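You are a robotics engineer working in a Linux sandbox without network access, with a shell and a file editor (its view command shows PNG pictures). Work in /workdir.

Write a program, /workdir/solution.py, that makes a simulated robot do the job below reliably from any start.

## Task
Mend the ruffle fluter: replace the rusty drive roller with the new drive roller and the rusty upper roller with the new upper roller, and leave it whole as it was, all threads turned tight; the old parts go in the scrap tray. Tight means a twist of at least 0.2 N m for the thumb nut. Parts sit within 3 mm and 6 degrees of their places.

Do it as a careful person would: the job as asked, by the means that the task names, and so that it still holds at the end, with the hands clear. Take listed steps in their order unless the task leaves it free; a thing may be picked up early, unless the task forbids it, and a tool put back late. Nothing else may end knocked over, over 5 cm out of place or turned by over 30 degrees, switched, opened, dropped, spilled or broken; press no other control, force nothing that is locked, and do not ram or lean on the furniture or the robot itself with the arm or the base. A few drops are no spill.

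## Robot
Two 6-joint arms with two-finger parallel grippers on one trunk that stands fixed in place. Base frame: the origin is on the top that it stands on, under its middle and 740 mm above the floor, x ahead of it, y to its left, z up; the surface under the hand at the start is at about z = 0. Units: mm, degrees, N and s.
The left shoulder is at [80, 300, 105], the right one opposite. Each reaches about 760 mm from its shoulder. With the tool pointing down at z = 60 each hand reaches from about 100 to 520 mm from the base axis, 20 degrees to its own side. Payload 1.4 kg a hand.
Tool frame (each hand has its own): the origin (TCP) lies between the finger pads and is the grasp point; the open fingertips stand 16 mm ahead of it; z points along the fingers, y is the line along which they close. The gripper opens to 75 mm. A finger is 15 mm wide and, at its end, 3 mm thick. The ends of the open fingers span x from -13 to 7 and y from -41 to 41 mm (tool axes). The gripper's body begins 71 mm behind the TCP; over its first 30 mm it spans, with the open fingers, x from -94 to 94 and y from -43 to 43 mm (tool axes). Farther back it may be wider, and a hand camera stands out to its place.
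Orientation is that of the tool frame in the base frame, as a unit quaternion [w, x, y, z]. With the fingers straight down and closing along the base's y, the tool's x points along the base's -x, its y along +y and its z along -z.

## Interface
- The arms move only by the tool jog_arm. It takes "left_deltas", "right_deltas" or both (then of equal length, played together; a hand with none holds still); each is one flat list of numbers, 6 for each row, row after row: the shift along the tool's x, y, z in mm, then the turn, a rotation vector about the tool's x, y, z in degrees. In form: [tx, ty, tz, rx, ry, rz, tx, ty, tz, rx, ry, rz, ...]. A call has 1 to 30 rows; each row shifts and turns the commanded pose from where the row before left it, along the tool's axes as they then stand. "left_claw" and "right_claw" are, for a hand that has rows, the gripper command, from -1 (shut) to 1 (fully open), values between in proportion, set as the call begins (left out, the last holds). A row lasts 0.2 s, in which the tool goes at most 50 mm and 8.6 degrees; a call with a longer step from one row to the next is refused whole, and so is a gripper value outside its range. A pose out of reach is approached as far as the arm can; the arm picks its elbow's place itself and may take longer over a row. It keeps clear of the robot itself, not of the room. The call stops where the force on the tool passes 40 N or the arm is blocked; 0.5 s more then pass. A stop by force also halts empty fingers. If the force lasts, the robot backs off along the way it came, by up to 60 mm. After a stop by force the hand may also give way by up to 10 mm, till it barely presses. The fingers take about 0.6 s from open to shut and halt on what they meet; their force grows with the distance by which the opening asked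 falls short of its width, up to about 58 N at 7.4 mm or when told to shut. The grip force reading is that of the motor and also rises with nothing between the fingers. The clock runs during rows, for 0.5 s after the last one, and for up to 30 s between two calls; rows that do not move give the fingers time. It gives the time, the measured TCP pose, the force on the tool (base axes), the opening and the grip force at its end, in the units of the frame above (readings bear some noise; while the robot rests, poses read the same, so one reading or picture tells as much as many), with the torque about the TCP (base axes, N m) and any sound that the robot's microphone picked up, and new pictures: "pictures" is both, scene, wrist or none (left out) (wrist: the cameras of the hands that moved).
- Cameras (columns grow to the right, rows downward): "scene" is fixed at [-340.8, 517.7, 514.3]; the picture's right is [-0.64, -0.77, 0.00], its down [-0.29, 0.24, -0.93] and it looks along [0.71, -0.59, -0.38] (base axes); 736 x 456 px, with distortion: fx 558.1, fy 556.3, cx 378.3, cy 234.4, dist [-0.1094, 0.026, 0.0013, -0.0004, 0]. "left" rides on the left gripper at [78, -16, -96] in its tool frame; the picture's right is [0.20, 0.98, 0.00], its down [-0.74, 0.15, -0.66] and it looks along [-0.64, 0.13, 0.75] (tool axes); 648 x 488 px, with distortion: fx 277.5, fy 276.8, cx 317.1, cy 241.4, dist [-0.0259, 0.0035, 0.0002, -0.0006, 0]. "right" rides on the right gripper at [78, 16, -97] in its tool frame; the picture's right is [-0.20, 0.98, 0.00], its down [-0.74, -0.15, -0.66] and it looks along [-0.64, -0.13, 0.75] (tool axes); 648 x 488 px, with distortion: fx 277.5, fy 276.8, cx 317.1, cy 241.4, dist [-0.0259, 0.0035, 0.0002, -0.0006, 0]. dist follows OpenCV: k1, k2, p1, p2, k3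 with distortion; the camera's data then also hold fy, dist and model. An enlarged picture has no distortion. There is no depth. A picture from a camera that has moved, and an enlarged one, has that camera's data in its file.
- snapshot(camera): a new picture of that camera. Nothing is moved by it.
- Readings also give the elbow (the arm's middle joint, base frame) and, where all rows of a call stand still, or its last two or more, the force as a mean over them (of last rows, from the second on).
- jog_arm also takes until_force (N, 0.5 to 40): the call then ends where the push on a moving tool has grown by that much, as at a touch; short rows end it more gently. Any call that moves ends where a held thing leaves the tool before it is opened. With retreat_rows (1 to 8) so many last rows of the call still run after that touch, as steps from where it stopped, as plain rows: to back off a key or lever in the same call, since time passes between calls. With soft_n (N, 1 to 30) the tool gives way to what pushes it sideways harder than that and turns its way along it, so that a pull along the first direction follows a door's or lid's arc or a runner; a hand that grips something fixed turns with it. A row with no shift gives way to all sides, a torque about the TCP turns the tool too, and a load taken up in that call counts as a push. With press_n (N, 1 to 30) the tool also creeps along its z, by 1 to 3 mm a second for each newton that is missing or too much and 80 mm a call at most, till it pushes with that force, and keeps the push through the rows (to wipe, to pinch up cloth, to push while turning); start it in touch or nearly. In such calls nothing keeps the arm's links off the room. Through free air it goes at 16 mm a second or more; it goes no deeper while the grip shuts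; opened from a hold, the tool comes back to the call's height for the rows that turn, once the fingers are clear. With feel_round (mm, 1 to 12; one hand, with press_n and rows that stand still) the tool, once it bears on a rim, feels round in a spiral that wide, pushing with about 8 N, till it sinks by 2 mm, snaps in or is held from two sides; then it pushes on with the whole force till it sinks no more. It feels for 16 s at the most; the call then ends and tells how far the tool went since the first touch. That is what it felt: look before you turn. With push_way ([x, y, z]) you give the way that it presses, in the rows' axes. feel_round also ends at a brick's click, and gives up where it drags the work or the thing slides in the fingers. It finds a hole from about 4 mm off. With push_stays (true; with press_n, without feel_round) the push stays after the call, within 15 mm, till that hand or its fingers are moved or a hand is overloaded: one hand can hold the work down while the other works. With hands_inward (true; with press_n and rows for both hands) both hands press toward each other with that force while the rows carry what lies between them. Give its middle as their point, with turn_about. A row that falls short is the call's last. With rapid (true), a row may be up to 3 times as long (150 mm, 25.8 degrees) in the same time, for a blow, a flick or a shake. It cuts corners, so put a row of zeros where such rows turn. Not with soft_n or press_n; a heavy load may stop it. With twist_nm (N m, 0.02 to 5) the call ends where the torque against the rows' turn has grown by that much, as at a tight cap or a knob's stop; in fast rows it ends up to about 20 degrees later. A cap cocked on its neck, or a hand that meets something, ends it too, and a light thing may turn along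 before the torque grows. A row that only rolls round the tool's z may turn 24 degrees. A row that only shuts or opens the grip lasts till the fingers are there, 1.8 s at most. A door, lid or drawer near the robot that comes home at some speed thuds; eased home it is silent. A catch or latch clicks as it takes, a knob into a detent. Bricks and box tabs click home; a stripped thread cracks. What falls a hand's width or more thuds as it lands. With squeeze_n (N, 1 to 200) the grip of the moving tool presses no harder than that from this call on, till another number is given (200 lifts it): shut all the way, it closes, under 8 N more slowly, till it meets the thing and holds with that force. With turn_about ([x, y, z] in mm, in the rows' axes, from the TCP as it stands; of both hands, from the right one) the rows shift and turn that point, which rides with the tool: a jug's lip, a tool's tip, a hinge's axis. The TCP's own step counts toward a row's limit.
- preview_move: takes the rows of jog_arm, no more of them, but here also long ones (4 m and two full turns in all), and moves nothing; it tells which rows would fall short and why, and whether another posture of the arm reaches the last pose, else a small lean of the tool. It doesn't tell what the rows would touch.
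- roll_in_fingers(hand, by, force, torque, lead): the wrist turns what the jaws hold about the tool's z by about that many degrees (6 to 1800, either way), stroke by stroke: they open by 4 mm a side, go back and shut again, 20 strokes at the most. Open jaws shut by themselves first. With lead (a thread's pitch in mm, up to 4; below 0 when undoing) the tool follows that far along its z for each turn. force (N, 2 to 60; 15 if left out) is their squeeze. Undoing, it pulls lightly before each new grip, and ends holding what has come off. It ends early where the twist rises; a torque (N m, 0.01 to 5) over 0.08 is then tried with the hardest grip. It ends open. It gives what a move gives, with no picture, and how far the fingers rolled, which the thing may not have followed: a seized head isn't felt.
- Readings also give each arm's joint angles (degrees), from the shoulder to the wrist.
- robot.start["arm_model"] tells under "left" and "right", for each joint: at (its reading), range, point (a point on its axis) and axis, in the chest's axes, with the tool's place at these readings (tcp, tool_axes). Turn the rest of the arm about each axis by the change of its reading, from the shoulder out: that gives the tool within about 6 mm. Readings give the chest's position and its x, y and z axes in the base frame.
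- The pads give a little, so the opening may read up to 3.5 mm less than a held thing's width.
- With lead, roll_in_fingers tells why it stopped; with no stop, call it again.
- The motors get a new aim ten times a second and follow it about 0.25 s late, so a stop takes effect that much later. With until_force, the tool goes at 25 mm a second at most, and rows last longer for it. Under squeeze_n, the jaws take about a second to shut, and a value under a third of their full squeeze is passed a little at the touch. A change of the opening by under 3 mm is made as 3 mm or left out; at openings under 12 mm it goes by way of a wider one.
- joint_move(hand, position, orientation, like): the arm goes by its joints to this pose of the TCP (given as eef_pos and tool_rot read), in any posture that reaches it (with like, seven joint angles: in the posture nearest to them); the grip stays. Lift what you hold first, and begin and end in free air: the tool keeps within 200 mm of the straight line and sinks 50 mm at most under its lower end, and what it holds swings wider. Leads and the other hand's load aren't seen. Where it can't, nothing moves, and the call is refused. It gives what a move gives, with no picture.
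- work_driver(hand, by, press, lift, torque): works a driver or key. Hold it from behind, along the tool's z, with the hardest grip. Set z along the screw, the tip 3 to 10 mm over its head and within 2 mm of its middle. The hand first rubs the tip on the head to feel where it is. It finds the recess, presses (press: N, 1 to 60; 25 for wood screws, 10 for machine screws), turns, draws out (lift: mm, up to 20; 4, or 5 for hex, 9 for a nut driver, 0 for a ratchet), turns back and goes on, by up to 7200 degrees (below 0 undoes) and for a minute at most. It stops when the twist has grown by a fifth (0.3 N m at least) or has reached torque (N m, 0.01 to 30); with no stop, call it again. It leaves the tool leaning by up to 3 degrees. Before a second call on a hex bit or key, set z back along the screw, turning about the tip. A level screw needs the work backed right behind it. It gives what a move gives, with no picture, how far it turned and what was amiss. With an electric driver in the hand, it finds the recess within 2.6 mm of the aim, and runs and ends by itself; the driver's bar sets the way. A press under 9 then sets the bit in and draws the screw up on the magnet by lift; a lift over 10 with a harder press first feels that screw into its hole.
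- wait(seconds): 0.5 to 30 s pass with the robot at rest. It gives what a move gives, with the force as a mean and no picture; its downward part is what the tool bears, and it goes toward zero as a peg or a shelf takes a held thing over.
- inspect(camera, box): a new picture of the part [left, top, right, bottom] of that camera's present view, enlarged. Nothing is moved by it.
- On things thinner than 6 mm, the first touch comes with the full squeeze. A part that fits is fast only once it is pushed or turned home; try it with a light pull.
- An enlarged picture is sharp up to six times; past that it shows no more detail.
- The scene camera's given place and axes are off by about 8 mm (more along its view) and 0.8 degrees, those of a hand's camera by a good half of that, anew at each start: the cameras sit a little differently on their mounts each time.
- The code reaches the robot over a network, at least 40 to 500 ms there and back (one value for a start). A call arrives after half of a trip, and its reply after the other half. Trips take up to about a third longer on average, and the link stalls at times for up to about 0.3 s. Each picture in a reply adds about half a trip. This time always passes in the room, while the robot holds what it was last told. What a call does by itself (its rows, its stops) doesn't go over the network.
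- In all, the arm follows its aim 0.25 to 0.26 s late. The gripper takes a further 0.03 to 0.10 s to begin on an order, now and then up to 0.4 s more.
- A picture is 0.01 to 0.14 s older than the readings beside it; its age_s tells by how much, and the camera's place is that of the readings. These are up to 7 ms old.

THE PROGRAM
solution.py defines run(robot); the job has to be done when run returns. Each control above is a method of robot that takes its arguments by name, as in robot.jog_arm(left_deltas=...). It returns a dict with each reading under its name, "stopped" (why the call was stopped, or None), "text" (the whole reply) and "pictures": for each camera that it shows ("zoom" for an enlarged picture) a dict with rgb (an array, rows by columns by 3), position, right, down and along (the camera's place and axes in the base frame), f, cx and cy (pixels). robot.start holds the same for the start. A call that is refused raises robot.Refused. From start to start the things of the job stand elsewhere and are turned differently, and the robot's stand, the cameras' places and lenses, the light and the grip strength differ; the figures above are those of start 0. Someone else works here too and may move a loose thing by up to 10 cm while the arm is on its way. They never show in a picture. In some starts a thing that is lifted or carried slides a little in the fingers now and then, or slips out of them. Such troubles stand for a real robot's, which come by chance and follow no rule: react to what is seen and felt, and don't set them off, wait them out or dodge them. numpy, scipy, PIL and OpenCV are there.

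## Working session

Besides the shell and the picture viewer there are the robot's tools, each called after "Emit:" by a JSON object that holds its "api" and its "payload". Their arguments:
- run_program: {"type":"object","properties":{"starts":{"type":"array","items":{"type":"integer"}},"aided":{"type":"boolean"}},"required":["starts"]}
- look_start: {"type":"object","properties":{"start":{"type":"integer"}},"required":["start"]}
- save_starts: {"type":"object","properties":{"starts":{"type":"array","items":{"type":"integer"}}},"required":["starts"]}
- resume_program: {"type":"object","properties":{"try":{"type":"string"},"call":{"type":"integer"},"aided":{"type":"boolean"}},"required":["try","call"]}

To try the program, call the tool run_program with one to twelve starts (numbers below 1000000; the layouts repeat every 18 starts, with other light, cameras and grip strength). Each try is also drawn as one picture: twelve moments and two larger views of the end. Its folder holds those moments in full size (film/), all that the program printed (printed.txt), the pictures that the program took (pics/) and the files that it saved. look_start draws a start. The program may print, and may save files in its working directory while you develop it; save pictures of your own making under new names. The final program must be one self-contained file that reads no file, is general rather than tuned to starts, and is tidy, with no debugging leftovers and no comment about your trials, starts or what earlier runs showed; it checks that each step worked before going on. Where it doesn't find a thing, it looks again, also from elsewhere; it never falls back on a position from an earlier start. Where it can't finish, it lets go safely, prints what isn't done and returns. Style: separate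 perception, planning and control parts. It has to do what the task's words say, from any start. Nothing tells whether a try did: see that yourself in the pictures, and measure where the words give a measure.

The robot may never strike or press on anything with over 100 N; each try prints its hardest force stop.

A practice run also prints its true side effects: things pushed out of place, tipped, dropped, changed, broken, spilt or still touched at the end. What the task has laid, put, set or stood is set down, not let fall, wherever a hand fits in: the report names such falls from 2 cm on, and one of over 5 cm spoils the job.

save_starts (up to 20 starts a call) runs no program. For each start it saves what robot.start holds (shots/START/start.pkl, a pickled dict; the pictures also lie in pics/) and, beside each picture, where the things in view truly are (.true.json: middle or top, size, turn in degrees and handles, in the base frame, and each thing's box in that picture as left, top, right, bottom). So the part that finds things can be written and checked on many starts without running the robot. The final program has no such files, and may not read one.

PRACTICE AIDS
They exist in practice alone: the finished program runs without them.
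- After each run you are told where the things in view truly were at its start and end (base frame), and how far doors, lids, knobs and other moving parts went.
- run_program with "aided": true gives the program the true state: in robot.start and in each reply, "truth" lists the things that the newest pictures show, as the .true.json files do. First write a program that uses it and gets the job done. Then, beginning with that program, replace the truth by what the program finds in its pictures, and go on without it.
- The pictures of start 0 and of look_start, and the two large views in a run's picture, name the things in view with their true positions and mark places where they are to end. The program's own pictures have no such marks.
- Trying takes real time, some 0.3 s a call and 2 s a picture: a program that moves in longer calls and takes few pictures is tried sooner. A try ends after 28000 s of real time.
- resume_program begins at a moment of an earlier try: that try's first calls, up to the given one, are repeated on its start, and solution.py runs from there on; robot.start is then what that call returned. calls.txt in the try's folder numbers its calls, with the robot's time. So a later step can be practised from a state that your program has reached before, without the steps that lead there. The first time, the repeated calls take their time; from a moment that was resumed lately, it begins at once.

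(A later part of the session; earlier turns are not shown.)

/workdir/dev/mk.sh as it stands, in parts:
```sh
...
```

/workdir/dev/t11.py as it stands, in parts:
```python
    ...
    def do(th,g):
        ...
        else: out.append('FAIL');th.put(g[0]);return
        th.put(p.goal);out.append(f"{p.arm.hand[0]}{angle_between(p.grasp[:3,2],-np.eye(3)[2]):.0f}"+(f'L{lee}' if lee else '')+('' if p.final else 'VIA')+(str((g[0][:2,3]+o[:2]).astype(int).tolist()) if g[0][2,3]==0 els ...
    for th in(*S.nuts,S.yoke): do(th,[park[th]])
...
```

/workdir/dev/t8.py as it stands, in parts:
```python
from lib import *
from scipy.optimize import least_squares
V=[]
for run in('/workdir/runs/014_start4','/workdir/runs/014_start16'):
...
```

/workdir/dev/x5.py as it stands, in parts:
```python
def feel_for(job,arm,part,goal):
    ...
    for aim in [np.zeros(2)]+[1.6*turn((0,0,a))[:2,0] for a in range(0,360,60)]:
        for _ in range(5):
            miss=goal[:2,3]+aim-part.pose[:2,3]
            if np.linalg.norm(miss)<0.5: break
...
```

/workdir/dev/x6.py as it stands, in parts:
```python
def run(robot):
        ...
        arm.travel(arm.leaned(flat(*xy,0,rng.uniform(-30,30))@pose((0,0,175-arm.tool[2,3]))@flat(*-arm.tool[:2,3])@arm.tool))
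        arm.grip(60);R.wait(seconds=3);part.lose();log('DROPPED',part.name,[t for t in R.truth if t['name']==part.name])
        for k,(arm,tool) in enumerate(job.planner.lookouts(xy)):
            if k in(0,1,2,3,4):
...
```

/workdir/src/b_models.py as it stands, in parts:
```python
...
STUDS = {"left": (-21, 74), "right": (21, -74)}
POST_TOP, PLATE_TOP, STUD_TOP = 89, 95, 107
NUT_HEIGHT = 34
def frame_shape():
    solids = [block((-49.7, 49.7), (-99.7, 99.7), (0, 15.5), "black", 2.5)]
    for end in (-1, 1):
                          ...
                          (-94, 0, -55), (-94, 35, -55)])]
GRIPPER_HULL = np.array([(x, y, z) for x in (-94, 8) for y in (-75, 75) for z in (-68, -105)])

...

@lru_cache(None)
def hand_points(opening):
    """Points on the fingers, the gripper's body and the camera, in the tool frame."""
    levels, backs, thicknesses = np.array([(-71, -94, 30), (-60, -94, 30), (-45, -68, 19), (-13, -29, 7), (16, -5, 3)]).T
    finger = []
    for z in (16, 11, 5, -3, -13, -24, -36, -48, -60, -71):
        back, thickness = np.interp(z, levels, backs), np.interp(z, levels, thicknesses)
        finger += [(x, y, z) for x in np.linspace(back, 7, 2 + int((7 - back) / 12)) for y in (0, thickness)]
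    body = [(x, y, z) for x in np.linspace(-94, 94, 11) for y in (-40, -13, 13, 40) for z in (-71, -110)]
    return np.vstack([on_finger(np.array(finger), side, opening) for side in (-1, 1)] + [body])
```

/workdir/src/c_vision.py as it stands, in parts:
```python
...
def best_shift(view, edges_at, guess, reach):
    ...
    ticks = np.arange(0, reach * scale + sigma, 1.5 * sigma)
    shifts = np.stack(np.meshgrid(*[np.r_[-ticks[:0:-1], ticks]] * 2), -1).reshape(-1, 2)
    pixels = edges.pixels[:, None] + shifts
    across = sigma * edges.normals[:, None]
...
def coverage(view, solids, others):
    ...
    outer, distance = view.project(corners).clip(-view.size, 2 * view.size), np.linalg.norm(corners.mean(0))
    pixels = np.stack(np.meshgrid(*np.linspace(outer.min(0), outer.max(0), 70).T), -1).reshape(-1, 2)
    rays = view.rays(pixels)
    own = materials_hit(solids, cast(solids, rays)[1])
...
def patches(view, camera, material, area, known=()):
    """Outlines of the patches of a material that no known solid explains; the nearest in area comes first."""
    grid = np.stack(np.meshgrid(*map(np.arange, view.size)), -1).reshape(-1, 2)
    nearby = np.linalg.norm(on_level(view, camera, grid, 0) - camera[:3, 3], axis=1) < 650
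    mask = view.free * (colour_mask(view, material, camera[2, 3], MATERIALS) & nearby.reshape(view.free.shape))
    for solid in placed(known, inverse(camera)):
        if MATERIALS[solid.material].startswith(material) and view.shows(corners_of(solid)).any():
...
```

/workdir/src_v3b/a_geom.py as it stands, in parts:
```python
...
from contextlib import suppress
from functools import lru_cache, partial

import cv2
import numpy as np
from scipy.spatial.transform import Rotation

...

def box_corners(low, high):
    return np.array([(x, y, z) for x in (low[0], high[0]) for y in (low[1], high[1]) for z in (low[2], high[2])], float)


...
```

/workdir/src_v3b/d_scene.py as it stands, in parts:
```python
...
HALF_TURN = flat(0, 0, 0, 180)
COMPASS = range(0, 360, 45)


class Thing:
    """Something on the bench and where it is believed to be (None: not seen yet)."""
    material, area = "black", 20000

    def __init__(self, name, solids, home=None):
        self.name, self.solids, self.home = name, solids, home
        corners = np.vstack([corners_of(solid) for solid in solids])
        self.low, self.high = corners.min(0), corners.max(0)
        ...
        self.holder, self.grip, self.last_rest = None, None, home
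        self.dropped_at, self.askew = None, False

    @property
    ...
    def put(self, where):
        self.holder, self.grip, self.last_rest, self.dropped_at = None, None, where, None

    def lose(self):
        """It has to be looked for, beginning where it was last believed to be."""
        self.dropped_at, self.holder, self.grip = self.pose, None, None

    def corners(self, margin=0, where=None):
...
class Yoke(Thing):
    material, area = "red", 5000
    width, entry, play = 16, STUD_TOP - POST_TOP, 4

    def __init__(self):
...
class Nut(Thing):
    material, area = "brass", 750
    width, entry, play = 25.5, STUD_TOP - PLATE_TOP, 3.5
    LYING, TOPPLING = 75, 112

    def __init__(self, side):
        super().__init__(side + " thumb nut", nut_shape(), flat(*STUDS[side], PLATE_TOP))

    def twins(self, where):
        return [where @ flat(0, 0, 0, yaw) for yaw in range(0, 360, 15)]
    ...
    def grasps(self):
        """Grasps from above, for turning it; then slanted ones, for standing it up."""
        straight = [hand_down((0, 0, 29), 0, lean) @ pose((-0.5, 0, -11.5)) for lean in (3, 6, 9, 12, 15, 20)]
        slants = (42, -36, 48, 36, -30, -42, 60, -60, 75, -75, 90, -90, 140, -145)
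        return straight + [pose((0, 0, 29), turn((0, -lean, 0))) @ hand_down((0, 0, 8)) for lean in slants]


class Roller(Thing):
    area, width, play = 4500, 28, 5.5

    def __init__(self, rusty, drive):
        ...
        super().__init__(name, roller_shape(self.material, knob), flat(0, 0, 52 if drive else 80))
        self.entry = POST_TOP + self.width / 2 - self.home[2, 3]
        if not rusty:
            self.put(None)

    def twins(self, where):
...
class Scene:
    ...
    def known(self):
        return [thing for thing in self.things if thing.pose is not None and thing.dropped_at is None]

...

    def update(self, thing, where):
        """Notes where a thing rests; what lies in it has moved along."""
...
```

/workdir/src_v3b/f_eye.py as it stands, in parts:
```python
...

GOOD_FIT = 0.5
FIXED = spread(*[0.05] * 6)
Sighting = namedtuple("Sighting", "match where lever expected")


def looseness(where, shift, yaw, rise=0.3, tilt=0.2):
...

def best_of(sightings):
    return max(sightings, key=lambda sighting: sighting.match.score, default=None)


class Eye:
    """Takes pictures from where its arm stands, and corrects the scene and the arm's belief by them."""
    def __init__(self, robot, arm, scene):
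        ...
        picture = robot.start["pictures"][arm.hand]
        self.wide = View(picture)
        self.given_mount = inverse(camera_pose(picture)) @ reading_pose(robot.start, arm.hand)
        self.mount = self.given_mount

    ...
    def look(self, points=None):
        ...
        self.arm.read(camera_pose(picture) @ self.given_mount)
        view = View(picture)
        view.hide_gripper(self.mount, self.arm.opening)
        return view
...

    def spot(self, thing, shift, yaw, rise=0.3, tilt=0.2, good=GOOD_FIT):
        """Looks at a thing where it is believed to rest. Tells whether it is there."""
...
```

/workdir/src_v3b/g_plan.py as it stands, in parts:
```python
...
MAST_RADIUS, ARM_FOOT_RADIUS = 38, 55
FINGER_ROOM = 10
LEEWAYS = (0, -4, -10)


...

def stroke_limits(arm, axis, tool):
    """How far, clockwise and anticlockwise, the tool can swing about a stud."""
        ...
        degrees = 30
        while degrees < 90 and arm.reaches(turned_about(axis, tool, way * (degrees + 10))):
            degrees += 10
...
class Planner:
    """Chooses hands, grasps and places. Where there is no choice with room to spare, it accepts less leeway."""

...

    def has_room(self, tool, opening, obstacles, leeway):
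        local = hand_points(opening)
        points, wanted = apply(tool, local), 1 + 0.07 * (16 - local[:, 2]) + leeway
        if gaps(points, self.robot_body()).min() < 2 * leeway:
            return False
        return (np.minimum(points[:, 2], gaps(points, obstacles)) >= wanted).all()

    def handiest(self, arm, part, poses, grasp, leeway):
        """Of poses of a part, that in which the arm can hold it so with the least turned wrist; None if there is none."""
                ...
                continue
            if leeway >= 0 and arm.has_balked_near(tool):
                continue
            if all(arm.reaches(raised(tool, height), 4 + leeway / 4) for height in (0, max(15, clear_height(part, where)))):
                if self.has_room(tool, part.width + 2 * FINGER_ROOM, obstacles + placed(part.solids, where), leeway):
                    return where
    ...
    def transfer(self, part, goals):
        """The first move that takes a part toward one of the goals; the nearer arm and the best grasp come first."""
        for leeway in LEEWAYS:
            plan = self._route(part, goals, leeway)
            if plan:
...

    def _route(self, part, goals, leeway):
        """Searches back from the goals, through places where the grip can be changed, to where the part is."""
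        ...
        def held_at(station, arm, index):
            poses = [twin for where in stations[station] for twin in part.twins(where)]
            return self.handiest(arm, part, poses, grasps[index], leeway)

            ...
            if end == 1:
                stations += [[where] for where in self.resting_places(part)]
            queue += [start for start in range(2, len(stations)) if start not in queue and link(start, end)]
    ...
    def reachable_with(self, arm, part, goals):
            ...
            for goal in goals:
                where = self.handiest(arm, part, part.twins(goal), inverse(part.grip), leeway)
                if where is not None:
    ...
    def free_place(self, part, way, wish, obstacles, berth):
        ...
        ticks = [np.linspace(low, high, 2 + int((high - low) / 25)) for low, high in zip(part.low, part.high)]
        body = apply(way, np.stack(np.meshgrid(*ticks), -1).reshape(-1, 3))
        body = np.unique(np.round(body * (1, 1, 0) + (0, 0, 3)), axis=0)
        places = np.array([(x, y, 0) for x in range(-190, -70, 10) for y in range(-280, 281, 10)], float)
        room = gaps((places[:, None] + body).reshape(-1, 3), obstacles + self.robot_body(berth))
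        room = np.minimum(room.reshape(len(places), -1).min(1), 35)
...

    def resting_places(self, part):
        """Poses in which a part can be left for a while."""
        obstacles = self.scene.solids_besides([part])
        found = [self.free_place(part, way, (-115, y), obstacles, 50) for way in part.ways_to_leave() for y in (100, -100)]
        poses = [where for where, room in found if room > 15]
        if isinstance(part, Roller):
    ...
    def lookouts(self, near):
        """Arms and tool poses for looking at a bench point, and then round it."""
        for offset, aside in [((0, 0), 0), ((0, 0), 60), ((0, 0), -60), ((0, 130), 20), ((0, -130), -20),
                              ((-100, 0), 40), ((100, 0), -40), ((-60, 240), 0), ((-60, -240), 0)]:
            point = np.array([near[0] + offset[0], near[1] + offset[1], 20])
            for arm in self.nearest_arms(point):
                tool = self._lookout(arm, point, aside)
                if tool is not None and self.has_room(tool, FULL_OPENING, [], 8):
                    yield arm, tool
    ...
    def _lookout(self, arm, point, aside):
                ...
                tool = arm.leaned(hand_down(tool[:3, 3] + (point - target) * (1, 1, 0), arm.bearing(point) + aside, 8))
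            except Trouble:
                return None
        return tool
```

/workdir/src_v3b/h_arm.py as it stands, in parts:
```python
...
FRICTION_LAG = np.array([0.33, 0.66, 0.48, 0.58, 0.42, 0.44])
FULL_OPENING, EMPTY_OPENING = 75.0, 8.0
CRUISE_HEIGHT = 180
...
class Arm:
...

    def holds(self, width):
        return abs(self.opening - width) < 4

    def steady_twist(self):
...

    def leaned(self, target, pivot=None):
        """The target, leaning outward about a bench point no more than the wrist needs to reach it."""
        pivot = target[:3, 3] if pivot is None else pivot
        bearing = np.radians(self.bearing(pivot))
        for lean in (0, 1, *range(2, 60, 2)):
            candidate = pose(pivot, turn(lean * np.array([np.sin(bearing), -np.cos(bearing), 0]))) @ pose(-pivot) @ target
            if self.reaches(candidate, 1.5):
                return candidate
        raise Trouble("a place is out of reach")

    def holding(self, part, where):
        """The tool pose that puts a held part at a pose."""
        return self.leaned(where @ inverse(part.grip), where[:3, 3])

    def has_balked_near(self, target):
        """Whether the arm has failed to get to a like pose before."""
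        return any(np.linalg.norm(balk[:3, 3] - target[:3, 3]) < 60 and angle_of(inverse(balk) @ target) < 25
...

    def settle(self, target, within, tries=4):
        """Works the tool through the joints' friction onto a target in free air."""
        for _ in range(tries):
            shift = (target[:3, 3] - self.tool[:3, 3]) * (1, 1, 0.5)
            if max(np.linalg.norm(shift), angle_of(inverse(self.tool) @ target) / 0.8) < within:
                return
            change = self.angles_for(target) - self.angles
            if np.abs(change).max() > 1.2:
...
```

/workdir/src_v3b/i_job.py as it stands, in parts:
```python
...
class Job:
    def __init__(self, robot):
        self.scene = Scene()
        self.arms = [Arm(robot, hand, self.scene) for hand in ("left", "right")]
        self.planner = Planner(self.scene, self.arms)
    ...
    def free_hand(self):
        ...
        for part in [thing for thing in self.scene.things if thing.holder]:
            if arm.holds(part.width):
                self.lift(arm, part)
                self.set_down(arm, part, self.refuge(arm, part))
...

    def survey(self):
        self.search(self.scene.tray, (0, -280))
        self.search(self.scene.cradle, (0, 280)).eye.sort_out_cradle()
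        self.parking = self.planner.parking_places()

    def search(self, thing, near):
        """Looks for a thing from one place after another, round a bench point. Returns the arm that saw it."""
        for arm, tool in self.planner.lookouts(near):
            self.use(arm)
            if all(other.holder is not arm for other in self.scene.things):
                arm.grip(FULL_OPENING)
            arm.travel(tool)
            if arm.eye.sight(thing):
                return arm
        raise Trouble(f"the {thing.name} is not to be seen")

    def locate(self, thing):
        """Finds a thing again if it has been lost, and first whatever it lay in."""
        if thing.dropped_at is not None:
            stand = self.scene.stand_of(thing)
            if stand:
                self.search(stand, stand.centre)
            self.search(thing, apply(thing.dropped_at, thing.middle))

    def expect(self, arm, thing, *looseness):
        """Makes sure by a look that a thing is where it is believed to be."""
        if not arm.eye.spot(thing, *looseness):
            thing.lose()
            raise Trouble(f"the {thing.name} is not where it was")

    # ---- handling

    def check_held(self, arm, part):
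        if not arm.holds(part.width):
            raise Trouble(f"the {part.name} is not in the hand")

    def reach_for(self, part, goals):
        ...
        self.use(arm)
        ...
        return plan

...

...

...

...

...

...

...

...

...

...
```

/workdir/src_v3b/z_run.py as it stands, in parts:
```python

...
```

```bash
cd /workdir && python3 - <<'E'
def sub(p,*pairs):
    s=open(p).read()
    for a,b in pairs:
        assert s.count(a)==1,(p,a,s.count(a))
        s=s.replace(a,b)
    open(p,'w').write(s)
def between(p,a,b,new):
    s=open(p).read();i=s.index(a);j=s.index(b,i) if b else len(s)
    open(p,'w').write(s[:i]+new+s[j:])

sub('src/a_geom.py',('''def box_corners(low, high):
    return np.array([(x, y, z) for x in (low[0], high[0]) for y in (low[1], high[1]) for z in (low[2], high[2])], float)
''','''def grid(*ticks):
    """Rows of all combinations of the given coordinates; the last one changes fastest."""
    return np.stack(np.meshgrid(*ticks, indexing="ij"), -1).reshape(-1, len(ticks)).astype(float)


def box_corners(low, high):
    return grid(*zip(low, high))
'''),("from functools import lru_cache, partial\n","from functools import lru_cache, partial\nfrom itertools import islice\n"),
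("from scipy.spatial","from scipy.optimize import least_squares\nfrom scipy.spatial"))

sub('src/b_models.py',
("GRIPPER_HULL = np.array([(x, y, z) for x in (-94, 8) for y in (-75, 75) for z in (-68, -105)])","GRIPPER_HULL = grid((-94, 8), (-75, 75), (-68, -105))"),
("POST_TOP, PLATE_TOP, STUD_TOP = 89, 95, 107","BASE_TOP, POST_TOP, PLATE_TOP, STUD_TOP = 15.5, 89, 95, 107"),
("(-99.7, 99.7), (0, 15.5)","(-99.7, 99.7), (0, BASE_TOP)"))
between('src/b_models.py','@lru_cache(None)\ndef hand_points',None,'''@lru_cache(None)
def hand_points(opening):
    """Points on the fingers, the gripper's body, the camera and the wrist, in the tool frame."""
    levels, backs, thicknesses = (-60, -45, -13, 16), (-94, -68, -29, -5), (30, 19, 7, 3)
    finger = []
    for z in (16, 11, 5, -3, -13, -24, -36, -48, -60):
        back, thickness = np.interp(z, levels, backs), np.interp(z, levels, thicknesses)
        finger.append(grid(np.linspace(back, 7, 2 + int((7 - back) / 12)), (0, thickness), z))
    body = grid(np.linspace(-94, 8, 7), np.linspace(-43, 43, 5), (-71, -105))
    camera = grid((35, 65, 95), (-33, 0, 33), (-79, -113))
    wrist = [apply(flat(-44, 0, 0, yaw), grid(30, 0, (-130, -165, -200, -240))) for yaw in range(0, 360, 45)]
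    return np.vstack([on_finger(np.vstack(finger), side, opening) for side in (-1, 1)] + [body, camera, *wrist])
''')

sub('src/c_vision.py',
("    shifts = np.stack(np.meshgrid(*[np.r_[-ticks[:0:-1], ticks]] * 2), -1).reshape(-1, 2)\n","    shifts = grid(*[np.r_[-ticks[:0:-1], ticks]] * 2)\n"),
("    pixels = np.stack(np.meshgrid(*np.linspace(outer.min(0), outer.max(0), 70).T), -1).reshape(-1, 2)\n","    pixels = grid(*np.linspace(outer.min(0), outer.max(0), 70).T)\n"),
('''    grid = np.stack(np.meshgrid(*map(np.arange, view.size)), -1).reshape(-1, 2)
    nearby = np.linalg.norm(on_level(view, camera, grid, 0) - camera[:3, 3], axis=1) < 650
    mask = view.free * (colour_mask(view, material, camera[2, 3], MATERIALS) & nearby.reshape(view.free.shape))
''','''    distances = np.linalg.norm(on_level(view, camera, grid(*map(np.arange, view.size)), 0) - camera[:3, 3], axis=1)
    mask = view.free * (colour_mask(view, material, camera[2, 3], MATERIALS) & (distances.reshape(view.size).T < 650))
'''))

sub('src/d_scene.py',
('''    """Something on the bench and where it is believed to be (None: not seen yet)."""
    material, area = "black", 20000
''','''    """Something on the bench and where it is believed to be (None: not seen yet).

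    While it is lost, its clue is the pose to begin looking at. It is askew if it was found propped on something.
    """
    material, area, good_fit = "black", 20000, GOOD_FIT
'''),
("COMPASS = range(0, 360, 45)\n","COMPASS = range(0, 360, 45)\nGOOD_FIT = 0.5\n"),
("        self.dropped_at, self.askew = None, False\n","        self.clue, self.askew = None, False\n"),
("        self.holder, self.grip, self.last_rest, self.dropped_at = None, None, where, None\n","        self.holder, self.grip, self.last_rest, self.clue = None, None, where, None\n"),
('''    def lose(self):
        """It has to be looked for, beginning where it was last believed to be."""
        self.dropped_at, self.holder, self.grip = self.pose, None, None
''','''    def lose(self):
        self.clue, self.holder, self.grip = self.pose, None, None
'''),
('''    material, area = "red", 5000
    width, entry, play = 16, STUD_TOP - POST_TOP, 4
''','''    """Parts tell their widths to grip, their entry (the way down from first touch to home) and the play in that."""
    material, area = "red", 5000
    widths, entry, play = (16,), STUD_TOP - POST_TOP, 4
'''),
('''    width, entry, play = 25.5, STUD_TOP - PLATE_TOP, 3.5
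    LYING, TOPPLING = 75, 112
''','''    widths, entry, play = (25.5, 13), STUD_TOP - PLATE_TOP, 3.5
    LYING, TOPPLING = 75, 115
'''),
('''flat(*STUDS[side], PLATE_TOP))
''','''flat(*STUDS[side], PLATE_TOP))
        self.jammed = False
'''),
('''        """Grasps from above, for turning it; then slanted ones, for standing it up."""
        straight = [hand_down((0, 0, 29), 0, lean) @ pose((-0.5, 0, -11.5)) for lean in (3, 6, 9, 12, 15, 20)]
        slants = (42, -36, 48, 36, -30, -42, 60, -60, 75, -75, 90, -90, 140, -145)
        return straight + [pose((0, 0, 29), turn((0, -lean, 0))) @ hand_down((0, 0, 8)) for lean in slants]
''','''        """Grasps from above, for turning it; then slanted ones on its head and its stem, for standing it up."""
        straight = [hand_down((0, 0, 29), 0, lean) @ pose((-0.5, 0, -11.5)) for lean in (3, 6, 9, 12, 15, 20)]
        slants = [(29, lean) for lean in (42, -30, 47, 36, -35, 60, -60, 75, -75, 90, -90)]
        slants += [(8, lean) for lean in (-140, 155, -150, 148, -135, 165, -165)]
        return straight + [pose((0, 0, z), turn((0, -lean, 0))) @ hand_down((0, 0, 8)) for z, lean in slants]
'''),
("    area, width, play = 4500, 28, 5.5\n","    area, widths, play = 4500, (28,), 5.5\n"),
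('''        self.entry = POST_TOP + self.width / 2 - self.home[2, 3]
        if not rusty:
            self.put(None)
''','''        self.entry = POST_TOP + self.widths[0] / 2 - self.home[2, 3]
        if not rusty:
            self.good_fit = 0.33
            self.put(None)
'''),
("thing.dropped_at is None]","thing.clue is None]"),
('''    def update(self, thing, where):''','''    def haunts(self, thing):
        """Poses in which a lost thing is likely to be, in groups that one picture can show."""
        groups = [[where] for where in (thing.last_rest, thing.clue, thing.home) if where is not None]
        if thing in (self.new_drive, self.new_upper):
            groups += [[self.cradle.pose @ flat(x, 0, 35, yaw) for yaw in (0, 180)[:1 + thing.drive]] for x in (-40, 40)]
        return groups

    def supports(self):
        """What a part may come to lie on, and at what height."""
        return [(thing, height) for thing, height in ((self.frame, BASE_TOP), (self.frame, POST_TOP), (self.tray, 4),
                                                      (self.cradle, 8), (self.cradle, 25)) if thing in self.known()]

    def update(self, thing, where):'''))

sub('src/f_eye.py',
("GOOD_FIT = 0.5\nFIXED = spread(*[0.05] * 6)\n","FIXED = spread(*[0.05] * 6)\nBENCH_DEPTH = 425\n"),
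('''Sighting = namedtuple("Sighting", "match where lever expected")
''','''Sighting = namedtuple("Sighting", "match where lever expected")
Find = namedtuple("Find", "sighting view where in_view coloured quality")
'''),
('''def best_of(sightings):
    return max(sightings, key=lambda sighting: sighting.match.score, default=None)


''',''),
("        self.wide = View(picture)\n","        self.wide = View(picture)\n        self.tint = tint_of(self.wide)\n"),
("        view = View(picture)\n","        view = View(picture, self.tint)\n"))
between('src/f_eye.py','    def spot(self',None,'''    def weigh(self, view, thing, where, looseness):
        """Fits a thing near a pose, and rates the fit by its edges, its colours and how much of it is in view."""
        others = self.scene.solids_besides([thing])
        sighting = self.fit(view, thing.solids, where, looseness, others)
        found = sighting.match
        in_view, coloured = coverage(view, placed(thing.solids, found.pose), placed(others, inverse(self.camera)))
        return Find(sighting, view, self.camera @ found.pose, in_view, coloured,
                    found.score * coloured * (0.3 + 0.7 * in_view))

    def spot(self, thing, shift, yaw, rise=0.3, tilt=0.2, doubt=0.0):
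        """Looks at a thing where it is believed to rest. Tells whether it is there; doubt asks for a better fit."""
        if thing.askew:
            rise, tilt = max(rise, 2), max(tilt, 2)
        find = self.weigh(self.look(thing.corners(4 + shift)), thing, thing.pose,
                          looseness(thing.pose, shift, yaw, rise, tilt))
        if find.sighting.match.score < thing.good_fit + doubt or find.coloured < 0.5:
            return False
        self.scene.update(thing, self.accept(find.sighting))
        return True

    def gauge(self, thing):
        """Measures how a held thing lies between the fingers, where it may have slid. Tells whether it could."""
        view = self.look(thing.corners(10))
        lever = adjoint(inverse(thing.grip) @ pose((0, 0, 8)))
        others = placed(self.scene.solids_besides([thing]), inverse(self.camera))
        best = None
        for slide, swivel, cant in ((2.5, 3, 0.6), (6, 10, 200 / thing.size)):
            found = match(view, edges_of(view, thing.solids, others), self.mount @ thing.grip,
                          lever @ spread(slide, 0.6, slide, cant, swivel, cant) @ lever.T)
            if best is None or found.score > best.score + 0.03:
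                best = found
            if best.score > 0.78:
                break
        if best.score >= GOOD_FIT:
            thing.grip = inverse(self.mount) @ best.pose
        return best.score >= GOOD_FIT

    def slid_to(self, where, height):
        """A pose that looks nearly the same from here: moved along the line of sight to a height."""
        sight = where[:3, 3] - self.camera[:3, 3]
        return pose(sight * (height - where[2, 3]) / sight[2]) @ where

    def guesses(self, view, thing, pixels):
        """Poses of a thing that would give a patch: on the bench top, or on top of something else."""
        found = []
        for support, height in [(None, 0)] + ([] if isinstance(thing, Stand) else self.scene.supports()):
            place = footprint(on_level(view, self.camera, pixels, height + apply(thing.resting(), thing.middle)[2]))
            if self._is_on_bench(place) and (support is None or support.covers(place[:3, 3], 10)):
                found += [raised(place, height) @ way for way in thing.ways_to_lie()]
        return found

    def sight(self, thing):
        """Looks for a lost thing all over the view: at its haunts, and at patches of its colour.

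        A clear sight ends its being lost. Returns the bench point of the best glimpse, if there was any.
        """
        view = self.look()
        self.anchor(view)
        groups = [group for group in self.scene.haunts(thing)
                  if view.shows(apply(inverse(self.camera), thing.corners(0, group[0]))).any()]
        outlines = patches(view, self.camera, thing.material, thing.area, self.scene.solids_besides([thing]))
        groups += islice(filter(None, (self.guesses(view, thing, pixels) for pixels in outlines)), 3)
        finds = []
        for guesses in groups:
            view = self.look(thing.corners(20, guesses[0]))
            finds += [self.weigh(view, thing, guess, looseness(guess, 0.05 * thing.size + 3, 8)) for guess in guesses]
        finds = [find for find in finds if find.coloured > 0.3 and self._has_room(thing, find.where)]
        if not finds:
            return None
        best = level = max(finds, key=lambda find: find.quality)
        if not isinstance(thing, Stand):
            propped = self.weigh(level.view, thing, level.where, looseness(level.where, 4, 5, 5, 8))
            if propped.quality > level.quality + 0.08 and self._has_room(thing, propped.where):
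                best = propped
        if best.sighting.match.score > thing.good_fit + 0.07 and min(best.in_view, best.coloured) > 0.57:
            self.scene.update(thing, self.accept(best.sighting))
            thing.askew = best is not level
        return apply(best.where, thing.middle)

    def _is_on_bench(self, where):
        """Whether a pose is in front of the leaflet, whose drawings look like parts."""
        return 0 < (inverse(self.arm.belief.robot_frame) @ where)[0, 3] < BENCH_DEPTH

    def _has_room(self, thing, where):
        """Whether a thing so placed is neither under the bench top nor inside something else."""
        solids = placed(thing.solids, where)
        middles = np.array([solid.pose[:3, 3] for solid in solids])
        inside = gaps(middles, self.scene.solids_besides([thing])).min() < -3.5
        return min(map(bottom_of, solids)) > -10 and (isinstance(thing, Stand) or not inside)
''')

sub('src/g_plan.py',
("FINGER_ROOM = 10\nLEEWAYS = (0, -4, -10)\n","FINGER_ROOM = 10\nCARES = (1, 0.5, 0, -0.5)\n"),
('''def stroke_limits(''','''def opening_for(part):
    return part.widths[0] + 2 * FINGER_ROOM


def stroke_limits('''),
("arm.reaches(turned_about(axis, tool, way * (degrees + 10))):","arm.reaches(turned_about(axis, tool, way * (degrees + 10), 6), 4):"),
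('''Where there is no choice with room to spare, it accepts less leeway."""''','''Where no choice leaves full room to spare, it makes do with less care."""'''),
('''    def has_room(self, tool, opening, obstacles, leeway):
        local = hand_points(opening)
        points, wanted = apply(tool, local), 1 + 0.07 * (16 - local[:, 2]) + leeway
        if gaps(points, self.robot_body()).min() < 2 * leeway:
            return False
''','''    def has_room(self, tool, opening, obstacles, care):
        """Whether the hand keeps clear. The room asked for grows with the distance from the fingertips."""
        local = hand_points(opening)
        points = apply(tool, local)
        wanted = 1 + 0.13 * max(care, 0) * np.hypot(local[:, 0], 16 - local[:, 2]) + 10 * min(care, 0)
        if gaps(points, self.robot_body()).min() < 10 * care:
            return False
'''),
("def handiest(self, arm, part, poses, grasp, leeway):","def handiest(self, arm, part, poses, grasp, care):"),
("            if leeway >= 0 and arm.has_balked_near(tool):","            if care >= 0 and arm.has_balked_near(tool):"),
("4 + leeway / 4)","3 + 3 * care)"),
("if self.has_room(tool, part.width + 2 * FINGER_ROOM, obstacles + placed(part.solids, where), leeway):","if self.has_room(tool, opening_for(part), obstacles, care):"),
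('''        for leeway in LEEWAYS:
            plan = self._route(part, goals, leeway)''','''        for care in CARES:
            plan = self._route(part, goals, care)'''),
("def _route(self, part, goals, leeway):","def _route(self, part, goals, care):"),
("grasps[index], leeway)","grasps[index], care)"),
('''        for leeway in LEEWAYS:
            for goal''','''        for care in CARES:
            for goal'''),
("inverse(part.grip), leeway)","inverse(part.grip), care)"),
("        body = apply(way, np.stack(np.meshgrid(*ticks), -1).reshape(-1, 3))\n        body = np.unique(np.round(body * (1, 1, 0) + (0, 0, 3)), axis=0)\n        places = np.array([(x, y, 0) for x in range(-190, -70, 10) for y in range(-280, 281, 10)], float)\n",
 "        body = np.unique(np.round(apply(way, grid(*ticks)) * (1, 1, 0) + (0, 0, 3)), axis=0)\n        places = grid(range(-190, -70, 10), range(-280, 281, 10), 0)\n"),
('''    def resting_places(self, part):
        """Poses in which a part can be left for a while."""
        obstacles = self.scene.solids_besides([part])
        found = [self.free_place(part, way, (-115, y), obstacles, 50) for way in part.ways_to_leave() for y in (100, -100)]
''','''    def resting_places(self, part, ways):
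        """Poses in which a part can be left for a while, lying in one of the given ways."""
        obstacles = self.scene.solids_besides([part])
        found = [self.free_place(part, way, (-115, y), obstacles, 50) for way in ways for y in (100, -100)]
'''),
("for where in self.resting_places(part)]","for where in self.resting_places(part, part.ways_to_leave())]"),
('''        """Arms and tool poses for looking at a bench point, and then round it."""
        for offset, aside in [((0, 0), 0), ((0, 0), 60), ((0, 0), -60), ((0, 130), 20), ((0, -130), -20),
                              ((-100, 0), 40), ((100, 0), -40), ((-60, 240), 0), ((-60, -240), 0)]:
            point = np.array([near[0] + offset[0], near[1] + offset[1], 20])
''','''        """Arms and tool poses for looking at a bench point from several sides, then round it, then all over the bench."""
        aims = [(near[0] + x, near[1] + y, aside) for x, y, aside in (
            (0, 0, 0), (0, 0, 60), (0, 0, -60), (0, 130, 20), (0, -130, -20), (-100, 0, 40), (100, 0, -40))]
        aims += [(x, side * y, side * aside) for side in (1, -1)
                 for x, y, aside in ((-130, 90, 0), (-60, 250, 0), (40, 330, 20), (80, 90, -50))]
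        for x, y, aside in aims:
            point = np.array([x, y, 20])
'''),
("FULL_OPENING, [], 8)","FULL_OPENING, [], 1)"))

between('src/h_arm.py','    def leaned(self','    def holding(','''    def leaned(self, target, pivot=None):
        """The target, leaning about a bench point no more than the joints' limits demand."""
        if self.reaches(target, 1.5):
            return target
        point = np.zeros(3) if pivot is None else apply(inverse(target), pivot)

        def misses(angles):
            offset = inverse(target) @ self.belief.tool(angles)
            return np.r_[apply(offset, point) - point, 0.1 * turn_of(offset)]

        best = least_squares(misses, self.chain.rest, bounds=(self.chain.low + LIMIT_ROOM, self.chain.high - 2), ftol=1e-4)
        if np.linalg.norm(best.fun) > 6:
            raise Trouble("a place is out of reach")
        return self.belief.tool(best.x)

''')
sub('src/h_arm.py',
("FULL_OPENING, EMPTY","LIMIT_ROOM = np.array([2, 2, 15, 2, 2, 2])\nFULL_OPENING, EMPTY"),
('''    def holds(self, width):
        return abs(self.opening - width) < 4
''','''    def holds(self, part):
        return any(abs(self.opening - width) < 4 for width in part.widths)
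'''),
('''        """Works the tool through the joints' friction onto a target in free air."""
        for _ in range(tries):
            shift = (target[:3, 3] - self.tool[:3, 3]) * (1, 1, 0.5)
            if max(np.linalg.norm(shift), angle_of(inverse(self.tool) @ target) / 0.8) < within:
                return
''','''        """Works the tool through the joints' friction onto a target in free air."""
        for _ in range(tries):
            if self.miss(target) < within:
                return
'''),
('''    def settle(self''','''    def miss(self, target):
        """How far the tool is from a target; height counts for less, and a degree for about a millimetre."""
        shift = (target[:3, 3] - self.tool[:3, 3]) * (1, 1, 0.5)
        return max(np.linalg.norm(shift), angle_of(inverse(self.tool) @ target) / 0.8)

    def settle(self'''))

sub('src/i_job.py',
('''        self.scene = Scene()
''','''        self.failures = Trouble, robot.Refused, np.linalg.LinAlgError
        self.scene = Scene()
'''),
("            except Trouble:\n                if attempt ==","            except self.failures:\n                if attempt =="),
("            if arm.holds(part.width):\n                self.lift","            if arm.holds(part):\n                self.lift"),
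("        if not arm.holds(part.width):","        if not arm.holds(part):"))
between('src/i_job.py','    def survey(self)','    def expect(','''    def survey(self):
        scene = self.scene
        for stand, side in ((scene.tray, -1), (scene.cradle, 1)):
            self.search(stand, flat(0, 280 * side))
        for roller in (scene.new_drive, scene.new_upper):
            self.search(roller, scene.cradle.pose)
        self.parking = self.planner.parking_places()

    def look_for(self, thing, arm, tool):
        """Looks for a lost thing from a tool pose. Returns the bench point of a glimpse of it, if there was any."""
        self.use(arm)
        arm.grip(FULL_OPENING)
        arm.travel(tool)
        return arm.eye.sight(thing)

    def search(self, thing, clue):
        """Looks for a thing from one place after another, and follows a glimpse up with a better look."""
        thing.clue = clue
        for lookout in self.planner.lookouts(apply(clue, thing.middle)):
            glimpse = self.look_for(thing, *lookout)
            if thing.clue is not None and glimpse is not None:
                for better in islice(self.planner.lookouts(glimpse), 1):
                    self.look_for(thing, *better)
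            if thing.clue is None:
                return
        raise Trouble(f"the {thing.name} is not to be seen")

    def locate(self, thing):
        """Finds a thing again if it has been lost, and first whatever it lay in."""
        if thing.clue is not None:
            stand = self.scene.stand_of(thing)
            if stand:
                self.search(stand, stand.pose)
            self.search(thing, thing.clue)

''')
sub('src/i_job.py',
("        arm.grip(part.width + 2 * FINGER_ROOM)\n","        arm.grip(opening_for(part))\n"),
('''1 if looseness[0] > 2 else 4)
''','''1 if looseness[0] > 2 else 4)
        if arm.miss(part.pose @ plan.grasp) > 3.5:
            arm.balks.append(part.pose @ plan.grasp)
            raise Trouble(f"the {arm.hand} hand does not get to the {part.name}")
'''),
("        for _ in range(4):\n            self.locate(part)","        for _ in range(5):\n            self.locate(part)"),
("part.holder, part.grip = arm, inverse(arm.tool) @ part.pose","part.holder, part.grip = arm, inverse(plan.grasp)"),
("            self.set_down(arm, part, plan.goal)\n        raise","            self.set_down(arm, part, plan.goal)\n            part.lose()\n        raise"),
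("        arm.grip(part.width + 2 * FINGER_ROOM - 2)\n","        arm.grip(opening_for(part) - 2)\n"),
('''        """Lowers a held part till its support stops it, and lets go."""''','''        """Lowers a held part till its support stops it, and lets go. If it is not seen to stay there, it is lost."""'''),
("        self.expect(arm, part, 5, 3)\n","        if not arm.eye.spot(part, 5, 3, doubt=0.15):\n            part.lose()\n"),
('''        goal = self.planner.reachable_with(arm, part, came_from + self.planner.resting_places(part))
''','''        ways = part.ways_to_leave() + [part.resting(yaw, turn_of(part.pose)) for yaw in COMPASS]
        goal = self.planner.reachable_with(arm, part, came_from + self.planner.resting_places(part, ways))
'''),
('''    def seat(self''','''    def lower_in(self, arm, part, goal):
        """Lowers a held part toward its place in the fluter. Returns how far above it the part has stopped.

        A nut stops on its thread or, little higher, on top of its stud; which it is shows in how it lines up.
        """
        top = self.lower(arm, part, goal)
        if isinstance(part, Nut) and -4 < top < 10 and arm.eye.anchor() and arm.eye.gauge(part):
            where = arm.eye.slid_to(part.pose, goal[2, 3])
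            if np.linalg.norm(where[:3, 3] - goal[:3, 3]) > 1.9 or part.pose[2, 3] > STUD_TOP - 1:
                where = arm.eye.slid_to(part.pose, STUD_TOP)
            part.grip = inverse(arm.tool) @ where
        return part.pose[2, 3] - goal[2, 3]

    def seat(self'''),
('''            top = self.lower(arm, part, goal)
            for _ in range(3):''','''            top = self.lower_in(arm, part, goal)
            for _ in range(3):'''),
('''                    break
                top = self.lower(arm, part, goal)''','''                    break
                top = self.lower_in(arm, part, goal)'''),
("        arm.grip(nut.width + 2 * FINGER_ROOM - 1)\n","        arm.grip(60)\n"),
("self.expect(arm, nut, 0.2, 0.1, 0.5)","self.expect(arm, nut, 0.2, 0.1, 1.0)"))
between('src/i_job.py','    def take_off(self','    def check_seat(','''    def take_off(self, part):
        self.locate(part)
        if self.scene.frame.covers(part.centre):
            plan = self.pick(part, [self.parking[part]])
            self.set_down(plan.arm, part, plan.goal)
            self.locate(part)
        if self.scene.frame.covers(part.centre):
            raise Trouble(f"the {part.name} is still on the fluter")

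    def in_tray(self, roller):
        self.locate(self.scene.tray)
        self.locate(roller)
        return all(self.scene.tray.covers(corner) and corner[2] < 60 for corner in roller.corners(-10))

    def scrap(self, roller):
        tray = self.scene.tray
        if not self.in_tray(roller):
            plan = self.pick(roller, self.planner.tray_places(roller))
            self.hover(plan.arm, roller, raised(plan.goal, 120))
            if not plan.arm.eye.spot(tray, 5, 2, doubt=0.2):
                self.search(tray, tray.pose)
            goal = self.planner.reachable_with(plan.arm, roller, self.planner.tray_places(roller))
            self.set_down(plan.arm, roller, plan.goal if goal is None else goal)
        if not self.in_tray(roller):
            raise Trouble(f"the {roller.name} is not in the tray")

''')
sub('src/i_job.py',
("        arm.grip(FULL_OPENING)\n        arm.travel(tool)","        if all(other.holder is not arm for other in self.scene.things):\n            arm.grip(FULL_OPENING)\n        arm.travel(tool)"),
("            part.askew = True\n            raise","            part.askew = part.jammed = True\n            raise"),
("and not nut.askew:","and not nut.jammed:"),
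("            plan = self.pick(nut, [nut.home])\n","            plan = self.pick(nut, [nut.home])\n            nut.jammed = False\n"))
sub('src/z_run.py',("except (Trouble, robot.Refused) as","except job.failures as"),("suppress(Trouble, robot.Refused)","suppress(*job.failures)"))
E
sed -i 's/LEEWAYS/CARES/; s/if lee else/if lee!=1 else/' dev/t11.py; cd dev; time python3 t11.py
```

```text
Traceback (most recent call last):
  File "/workdir/dev/t11.py", line 16, in <module>
    J,S,o=layout(s);P=J.planner;out=[];t=time.time();park=P.parking_places()
          ~~~~~~^^^
  File "/workdir/dev/t11.py", line 9, in layout
    o=np.array(T['fluter yoke']['centre'])*(1,1,0);J=Job(R);S=J.scene
                                                     ~~~^^^
  File "/workdir/src/i_job.py", line 13, in __init__
    self.failures = Trouble, robot.Refused, np.linalg.LinAlgError
                             ^^^^^^^^^^^^^
AttributeError: type object 'R' has no attribute 'Refused'

real	0m0.455s
user	0m0.530s
sys	0m0.048s
```

```bash
cd /workdir && cat > dev/ed.py <<'E'
def sub(p,*pairs):
    p='/workdir/src/'+p;s=open(p).read()
    for a,b in pairs:
        assert s.count(a)==1,(p,a,s.count(a))
        s=s.replace(a,b)
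    open(p,'w').write(s)
def between(p,a,b,new):
    p='/workdir/src/'+p;s=open(p).read();i=s.index(a);j=s.index(b,i) if b else len(s)
    open(p,'w').write(s[:i]+new+s[j:])
E
cd dev; python3 - <<'E'
from ed import *
sub('i_job.py',("        self.failures = Trouble, robot.Refused, np.linalg.LinAlgError\n        self.scene = Scene()\n","        self.robot, self.scene = robot, Scene()\n"),
("except self.failures:","except (Trouble, self.robot.Refused):"))
sub('z_run.py',("except job.failures as","except (Trouble, robot.Refused) as"),("suppress(*job.failures)","suppress(Trouble, robot.Refused)"))
sub('g_plan.py',("opening_for(part), obstacles, care)","opening_for(part), obstacles + placed(part.solids, where), care)"))
sub('d_scene.py',("        self.jammed = False\n",""),("self.clue, self.askew = None, False","self.clue, self.askew, self.jammed = None, False, False"),
("It is askew if it was found propped on something.\n","It is askew if it was found propped on something,\n    and jammed if it did not sit right when it was fitted.\n"))
E
time python3 t11.py
```

```text
0 [ 310. -100.] l12[120, 140] r3[210, -190] r5[190, -50] r10 r10 l18 l18 r5 l12 r3 1.3
1 [310. -50.] l6[190, 110] r6[190, -170] r5[190, -30] r10 r10 l10 l10 r5 l6 r6 0.8
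2 [ 310. -100.] l12[190, 90] r3[210, -190] r5[190, -50] r10 r10 l18 l18 r5 l12 r3 1.1
3 [310. -50.] l6[120, 120] r6[190, -170] r5[190, -30] r10 r10 l10 l10 r5 l6 r6 0.8
4 [310.  50.] l3[200, 170] r9[150, -120] l5[190, 20] r10 r10 l10 l10 l5 l3 r9 0.7
5 [260. -50.] l6[140, 120] r3[160, -150] r5[160, -20] r10 r10 l10L0.5 l10 r5 l6 r3 5.8
6 [310.   0.] l6[190, 140] r6[150, -140] l10[190, 0] r10 r10 l10 l10 l10 l6 r6 0.8
7 [260.   0.] l3[160, 140] r3[120, -130] l5[160, 0] r10 r10 l10 l10 l5 l3 r3 0.4
8 [310.   0.] l6[190, 140] r6[150, -140] l10[190, 0] r10 r10 l10 l10 l10 l6 r6 0.8
9 [310.   0.] l6[140, 130] r6[160, -150] l10[190, -20] r10 r10 r22 l10 l10 l6 r6 1.0
10 [260.  50.] l3[160, 150] r6[110, -120] l5[160, 20] r10 r10 l10 l10 l5 l3 r6 0.7
11 [310.   0.] l6[190, 140] r6[150, -140] l10[190, 0] r10 r10 l10 l10 l10 l6 r6 0.8
12 [260.  50.] l3[160, 150] r6[110, -120] l5[160, 20] r10 r10 l10 l10 l5 l3 r6 0.7
13 [310.   0.] l6[190, 140] r6[150, -140] l10[190, 0] r10 r10 l10 l10 l10 l6 r6 0.9
14 [310.   0.] l6[160, 130] r6[150, -140] l10[190, 0] r10 r10 l10 l10 l10 l6 r6 0.9
15 [310.  50.] l3[190, 160] r9[150, -120] l5[190, 20] r10 r10 l10 l10 l5 l3 r9 0.7
16 [ 260. -100.] l9[150, 90] r3[90, -130] r5[160, -50] r10 r10 l10 l10 r5 l9 r3 0.7
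17 [310.   0.] l6[190, 140] r6[150, -140] l10[190, 0] r10 r10 l10 l10 l10 l6 r6 0.9
real	0m21.188s
user	0m21.270s
sys	0m0.104s
```

```bash
cd /workdir/dev && cat > t27.py <<'E'
from t11 import *
for s in (5,9,1,14):
    J,S,o=layout(s);P=J.planner;th=S.new_drive;A=J.arms[0];S.yoke.put(flat(-120,0));[n.put(flat(-120,y)) for n,y in zip(S.nuts,(100,-100))]
    S.rusty_drive.put(flat(0,-290));S.rusty_upper.put(flat(40,-290))
    print(s,o,twist_of(S.cradle.pose))
    for g in th.grasps()[:4]:
        for w in(th.pose,th.home):
            t=w@g
            if wrist_turn(A,t)>130: continue
            L=hand_points(48);pts=apply(t,L);ob=S.solids_besides([th])+placed(th.solids,w)
            r=np.minimum(pts[:,2],gaps(pts,ob))-1-.13*np.hypot(L[:,0],16-L[:,2])
            print('  ',A.angles_for(t).round(),round(A.chain.margin(A.angles_for(raised(t,max(15,clear_height(th,w))))),1),'body',gaps(pts,P.robot_body()).min().round(),'room',r.min().round(1),L[r.argmin()])
E
python3 t27.py
```

```text
5 [260. -50.   0.] [-10. 301.   0.   0.   0.  35.]
   [ 27. -20. 139.  52.  85. -28.] 32.3 body 10.0 room 7.0 [-14.1  24.    5. ]
   [ 61.  30.  81.  60.  85. -28.] 14.9 body 168.0 room 0.3 [-73.2  24.  -48. ]
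   [ 25. -24. 142.  50.  83. -30.] 34.1 body 6.0 room 7.2 [-14.1 -24.    5. ]
   [ 60.  27.  86.  55.  83. -29.] 20.3 body 170.0 room 1.1 [ 65. -33. -79.]
9 [310.   0.   0.] [-73. 226.   0.   0.   0.  24.]
   [ 35. -21. 140.  53.  85. -31.] 31.5 body 9.0 room 7.0 [-14.1  24.    5. ]
   [ 51.  27.  85.  60.  84. -38.] 15.5 body 218.0 room 0.3 [-73.2  24.  -48. ]
   [ 33. -25. 142.  51.  82. -32.] 33.1 body 6.0 room 7.2 [-14.1  24.    5. ]
   [ 50.  24.  89.  56.  81. -39.] 20.1 body 218.0 room 1.1 [ 65. -33. -79.]
1 [310. -50.   0.] [-18. 299.   0.   0.   0.  -6.]
   [ 10. -14. 135.  60. 100.  94.] 24.2 body 87.0 room 7.0 [-14.1 -24.    5. ]
   [ 17. -14. 135.  57.  80. -78.] 27.3 body 87.0 room 7.0 [-14.1 -24.    5. ]
   [ 55.  37.  70.  65.  84. -34.] 9.7 body 204.0 room 0.3 [-73.2  24.  -48. ]
   [ 13. -13. 134.  61. 104.  98.] 20.4 body 87.0 room 7.2 [-14.1  24.    5. ]
   [ 14. -14. 135.  57.  76. -82.] 27.0 body 87.0 room 7.2 [-14.1 -24.    5. ]
   [ 55.  33.  76.  59.  82. -35.] 15.7 body 208.0 room 1.1 [ 65. -33. -79.]
14 [310.   0.   0.] [-16. 246.   0.   0.   0. -17.]
   [  8. -13. 135.  57. 100.  81.] 26.9 body 90.0 room 7.0 [-14.1  24.    5. ]
   [ 16. -13. 135.  59.  80. -91.] 25.2 body 90.0 room 7.0 [-14.1 -24.    5. ]
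   [ 51.  27.  85.  60.  84. -38.] 15.5 body 218.0 room 0.3 [-73.2  24.  -48. ]
   [ 12. -14. 135.  58. 104.  85.] 26.5 body 90.0 room 7.2 [-14.1 -24.    5. ]
   [ 12. -13. 134.  60.  76. -95.] 23.3 body 90.0 room 7.2 [-14.1 -24.    5. ]
   [ 50.  24.  89.  56.  81. -39.] 20.1 body 218.0 room 1.1 [ 65. -33. -79.]
```

```bash
cd /workdir/dev && python3 - <<'E'
from ed import *
sub('g_plan.py',("min() < 10 * care:","min() < 4 * care:"),("1 + 0.13 * max","1 + 0.12 * max"))
E
python3 t11.py | grep -c "L\|r22\|VIA"; cat > t28.py <<'E'
from t11 import *
import sys
rng=np.random.default_rng(int(sys.argv[1]))
for k in range(int(sys.argv[2])):
    s=int(rng.integers(18));J,S,o=layout(s);P=J.planner;park=P.parking_places()
    for th in(S.rusty_upper,S.rusty_drive): th.put(P.tray_places(th)[0])
    for th in(S.new_drive,S.new_upper): th.put(th.home)
    i=int(rng.integers(2));nut=S.nuts[i]
    if i==0: S.nuts[1].put(park[S.nuts[1]])
    for _ in range(100):
        way=nut.resting(0,(0,180,0)) if k%2 else nut.resting(rng.uniform(0,360),(0,75,0))
        w=flat(*(turn((0,0,rng.uniform(0,360)))[:2,0]*rng.uniform(30,100)+park[nut][:2,3]))@way
        c=apply(w,nut.middle)[None]
        if gaps(c,S.solids_besides([nut])+P.robot_body()).min()>20 and not S.cradle.covers(c[0],20) and not S.tray.covers(c[0],20): break
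    nut.put(w);out=[];t=time.time();p0=(nut.centre+o)[:2].round()
    for n in range(5):
        for care in CARES:
            p=P._route(nut,[nut.home],care)
            if p: break
        else: out.append('FAIL');break
        a,b=(nut.pose@p.grasp,p.goal@p.grasp);tilt=angle_between(p.goal[:3,2],np.eye(3)[2])
        ln=lambda T:angle_between(T[:3,2],-np.eye(3)[2])*(1 if T[2,0]<0 else -1)
        out.append(f"{p.arm.hand[0]}[{ln(a):.0f}>{ln(b):.0f}]t{tilt:.0f}"+(f'C{care}' if care<1 else ''))
        if p.final: break
        g=p.goal
        if tilt>100:
            yaw=np.degrees(np.arctan2(g[1,2],g[0,2]));g=flat(*apply(g,nut.middle)[:2])@nut.resting(yaw+rng.normal(0,20),(0,75,0))
        nut.put(g)
    print(s,'UD' if k%2 else 'ly',p0,*out,round(time.time()-t),flush=True)
E
(timeout 550 python3 t28.py 1 20 > /tmp/a.txt &  timeout 550 python3 t28.py 2 20 > /tmp/b.txt; wait); cat /tmp/a.txt /tmp/b.txt
```

```text
0
8 ly [209. -64.] r[-15>-15]t75C0.5 r[-28>47]t0 r[6>6]t0 36
4 UD [122. 211.] l[-25>41]t115 l[-33>42]t0 l[3>3]t0 38
11 ly [ 151. -208.] r[-35>42]t0C-0.5 r[6>6]t0 18
14 UD [172.  80.] r[-32>35]t115 l[40>-35]t0 l[6>6]t0 37
17 ly [204. 186.] l[0>0]t75 l[40>-35]t0 l[6>6]t0 36
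0 UD [ 198. -127.] r[40>-28]t115 r[-33>42]t0 r[3>3]t0 38
13 ly [ 102. -153.] r[-15>-15]t75 r[-28>47]t0 r[6>6]t0 35
13 UD [202.  68.] r[-32>35]t115 l[40>-35]t0 l[6>6]t0 36
7 ly [127. 149.] l[-33>42]t0 l[3>3]t0 16
8 UD [144. -51.] r[-32>35]t115 r[-33>42]t0 r[6>6]t0 31
12 ly [162. -50.] r[15>15]t75 l[-33>42]t0 l[9>9]t0 35
1 UD [ 142. -161.] l[45>-20]t115 r[40>-35]t0 r[6>6]t0 36
15 ly [ 175. -163.] r[45>-30]t0C-0.5 l[12>12]t0 19
8 UD [135.  74.] r[-32>35]t115 l[40>-35]t0 l[6>6]t0 40
16 ly [197.  53.] l[-33>42]t0 r[6>6]t0 21
15 ly [204. 126.] l[40>-35]t0 l[3>3]t0 17
6 UD [ 144. -183.] r[-25>41]t115 l[40>-35]t0 r[6>6]t0 37
10 ly [123. 135.] r[15>15]t75 l[-33>42]t0 l[3>3]t0 36
13 UD [161.  88.] r[-32>35]t115 l[40>-35]t0 l[6>6]t0 36
16 ly [  57. -103.] l[0>0]t75 l[-28>47]t0 r[3>3]t0 35
5 UD [ 48. 114.] l[40>-28]t115 l[40>-35]t0 l[6>6]t0 38
17 ly [113. 154.] l[-33>42]t0 l[6>6]t0 18
12 UD [195. 177.] l[45>-23]t115 l[15>15]t75 l[40>-35]t0 l[3>3]t0 56
9 ly [ 124. -196.] r[-15>-15]t75 r[-28>47]t0 r[6>6]t0 32
10 UD [  35. -170.] r[-25>41]t115 l[15>15]t75 l[40>-35]t0 l[9>9]t0 51
8 ly [115. -84.] r[40>-35]t0 r[6>6]t0 15
1 UD [216. 129.] l[40>-28]t115 l[40>-35]t0 l[6>6]t0 38
10 ly [189. 101.] FAIL 2
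12 UD [  40. -166.] r[-25>41]t115 l[15>15]t75 l[40>-35]t0 l[9>9]t0 62
6 ly [220. 206.] l[15>15]t75 l[40>-35]t0 l[6>6]t0 38
```

```bash
cd /workdir && dev/mk.sh -
```

```text
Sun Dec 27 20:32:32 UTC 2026
```

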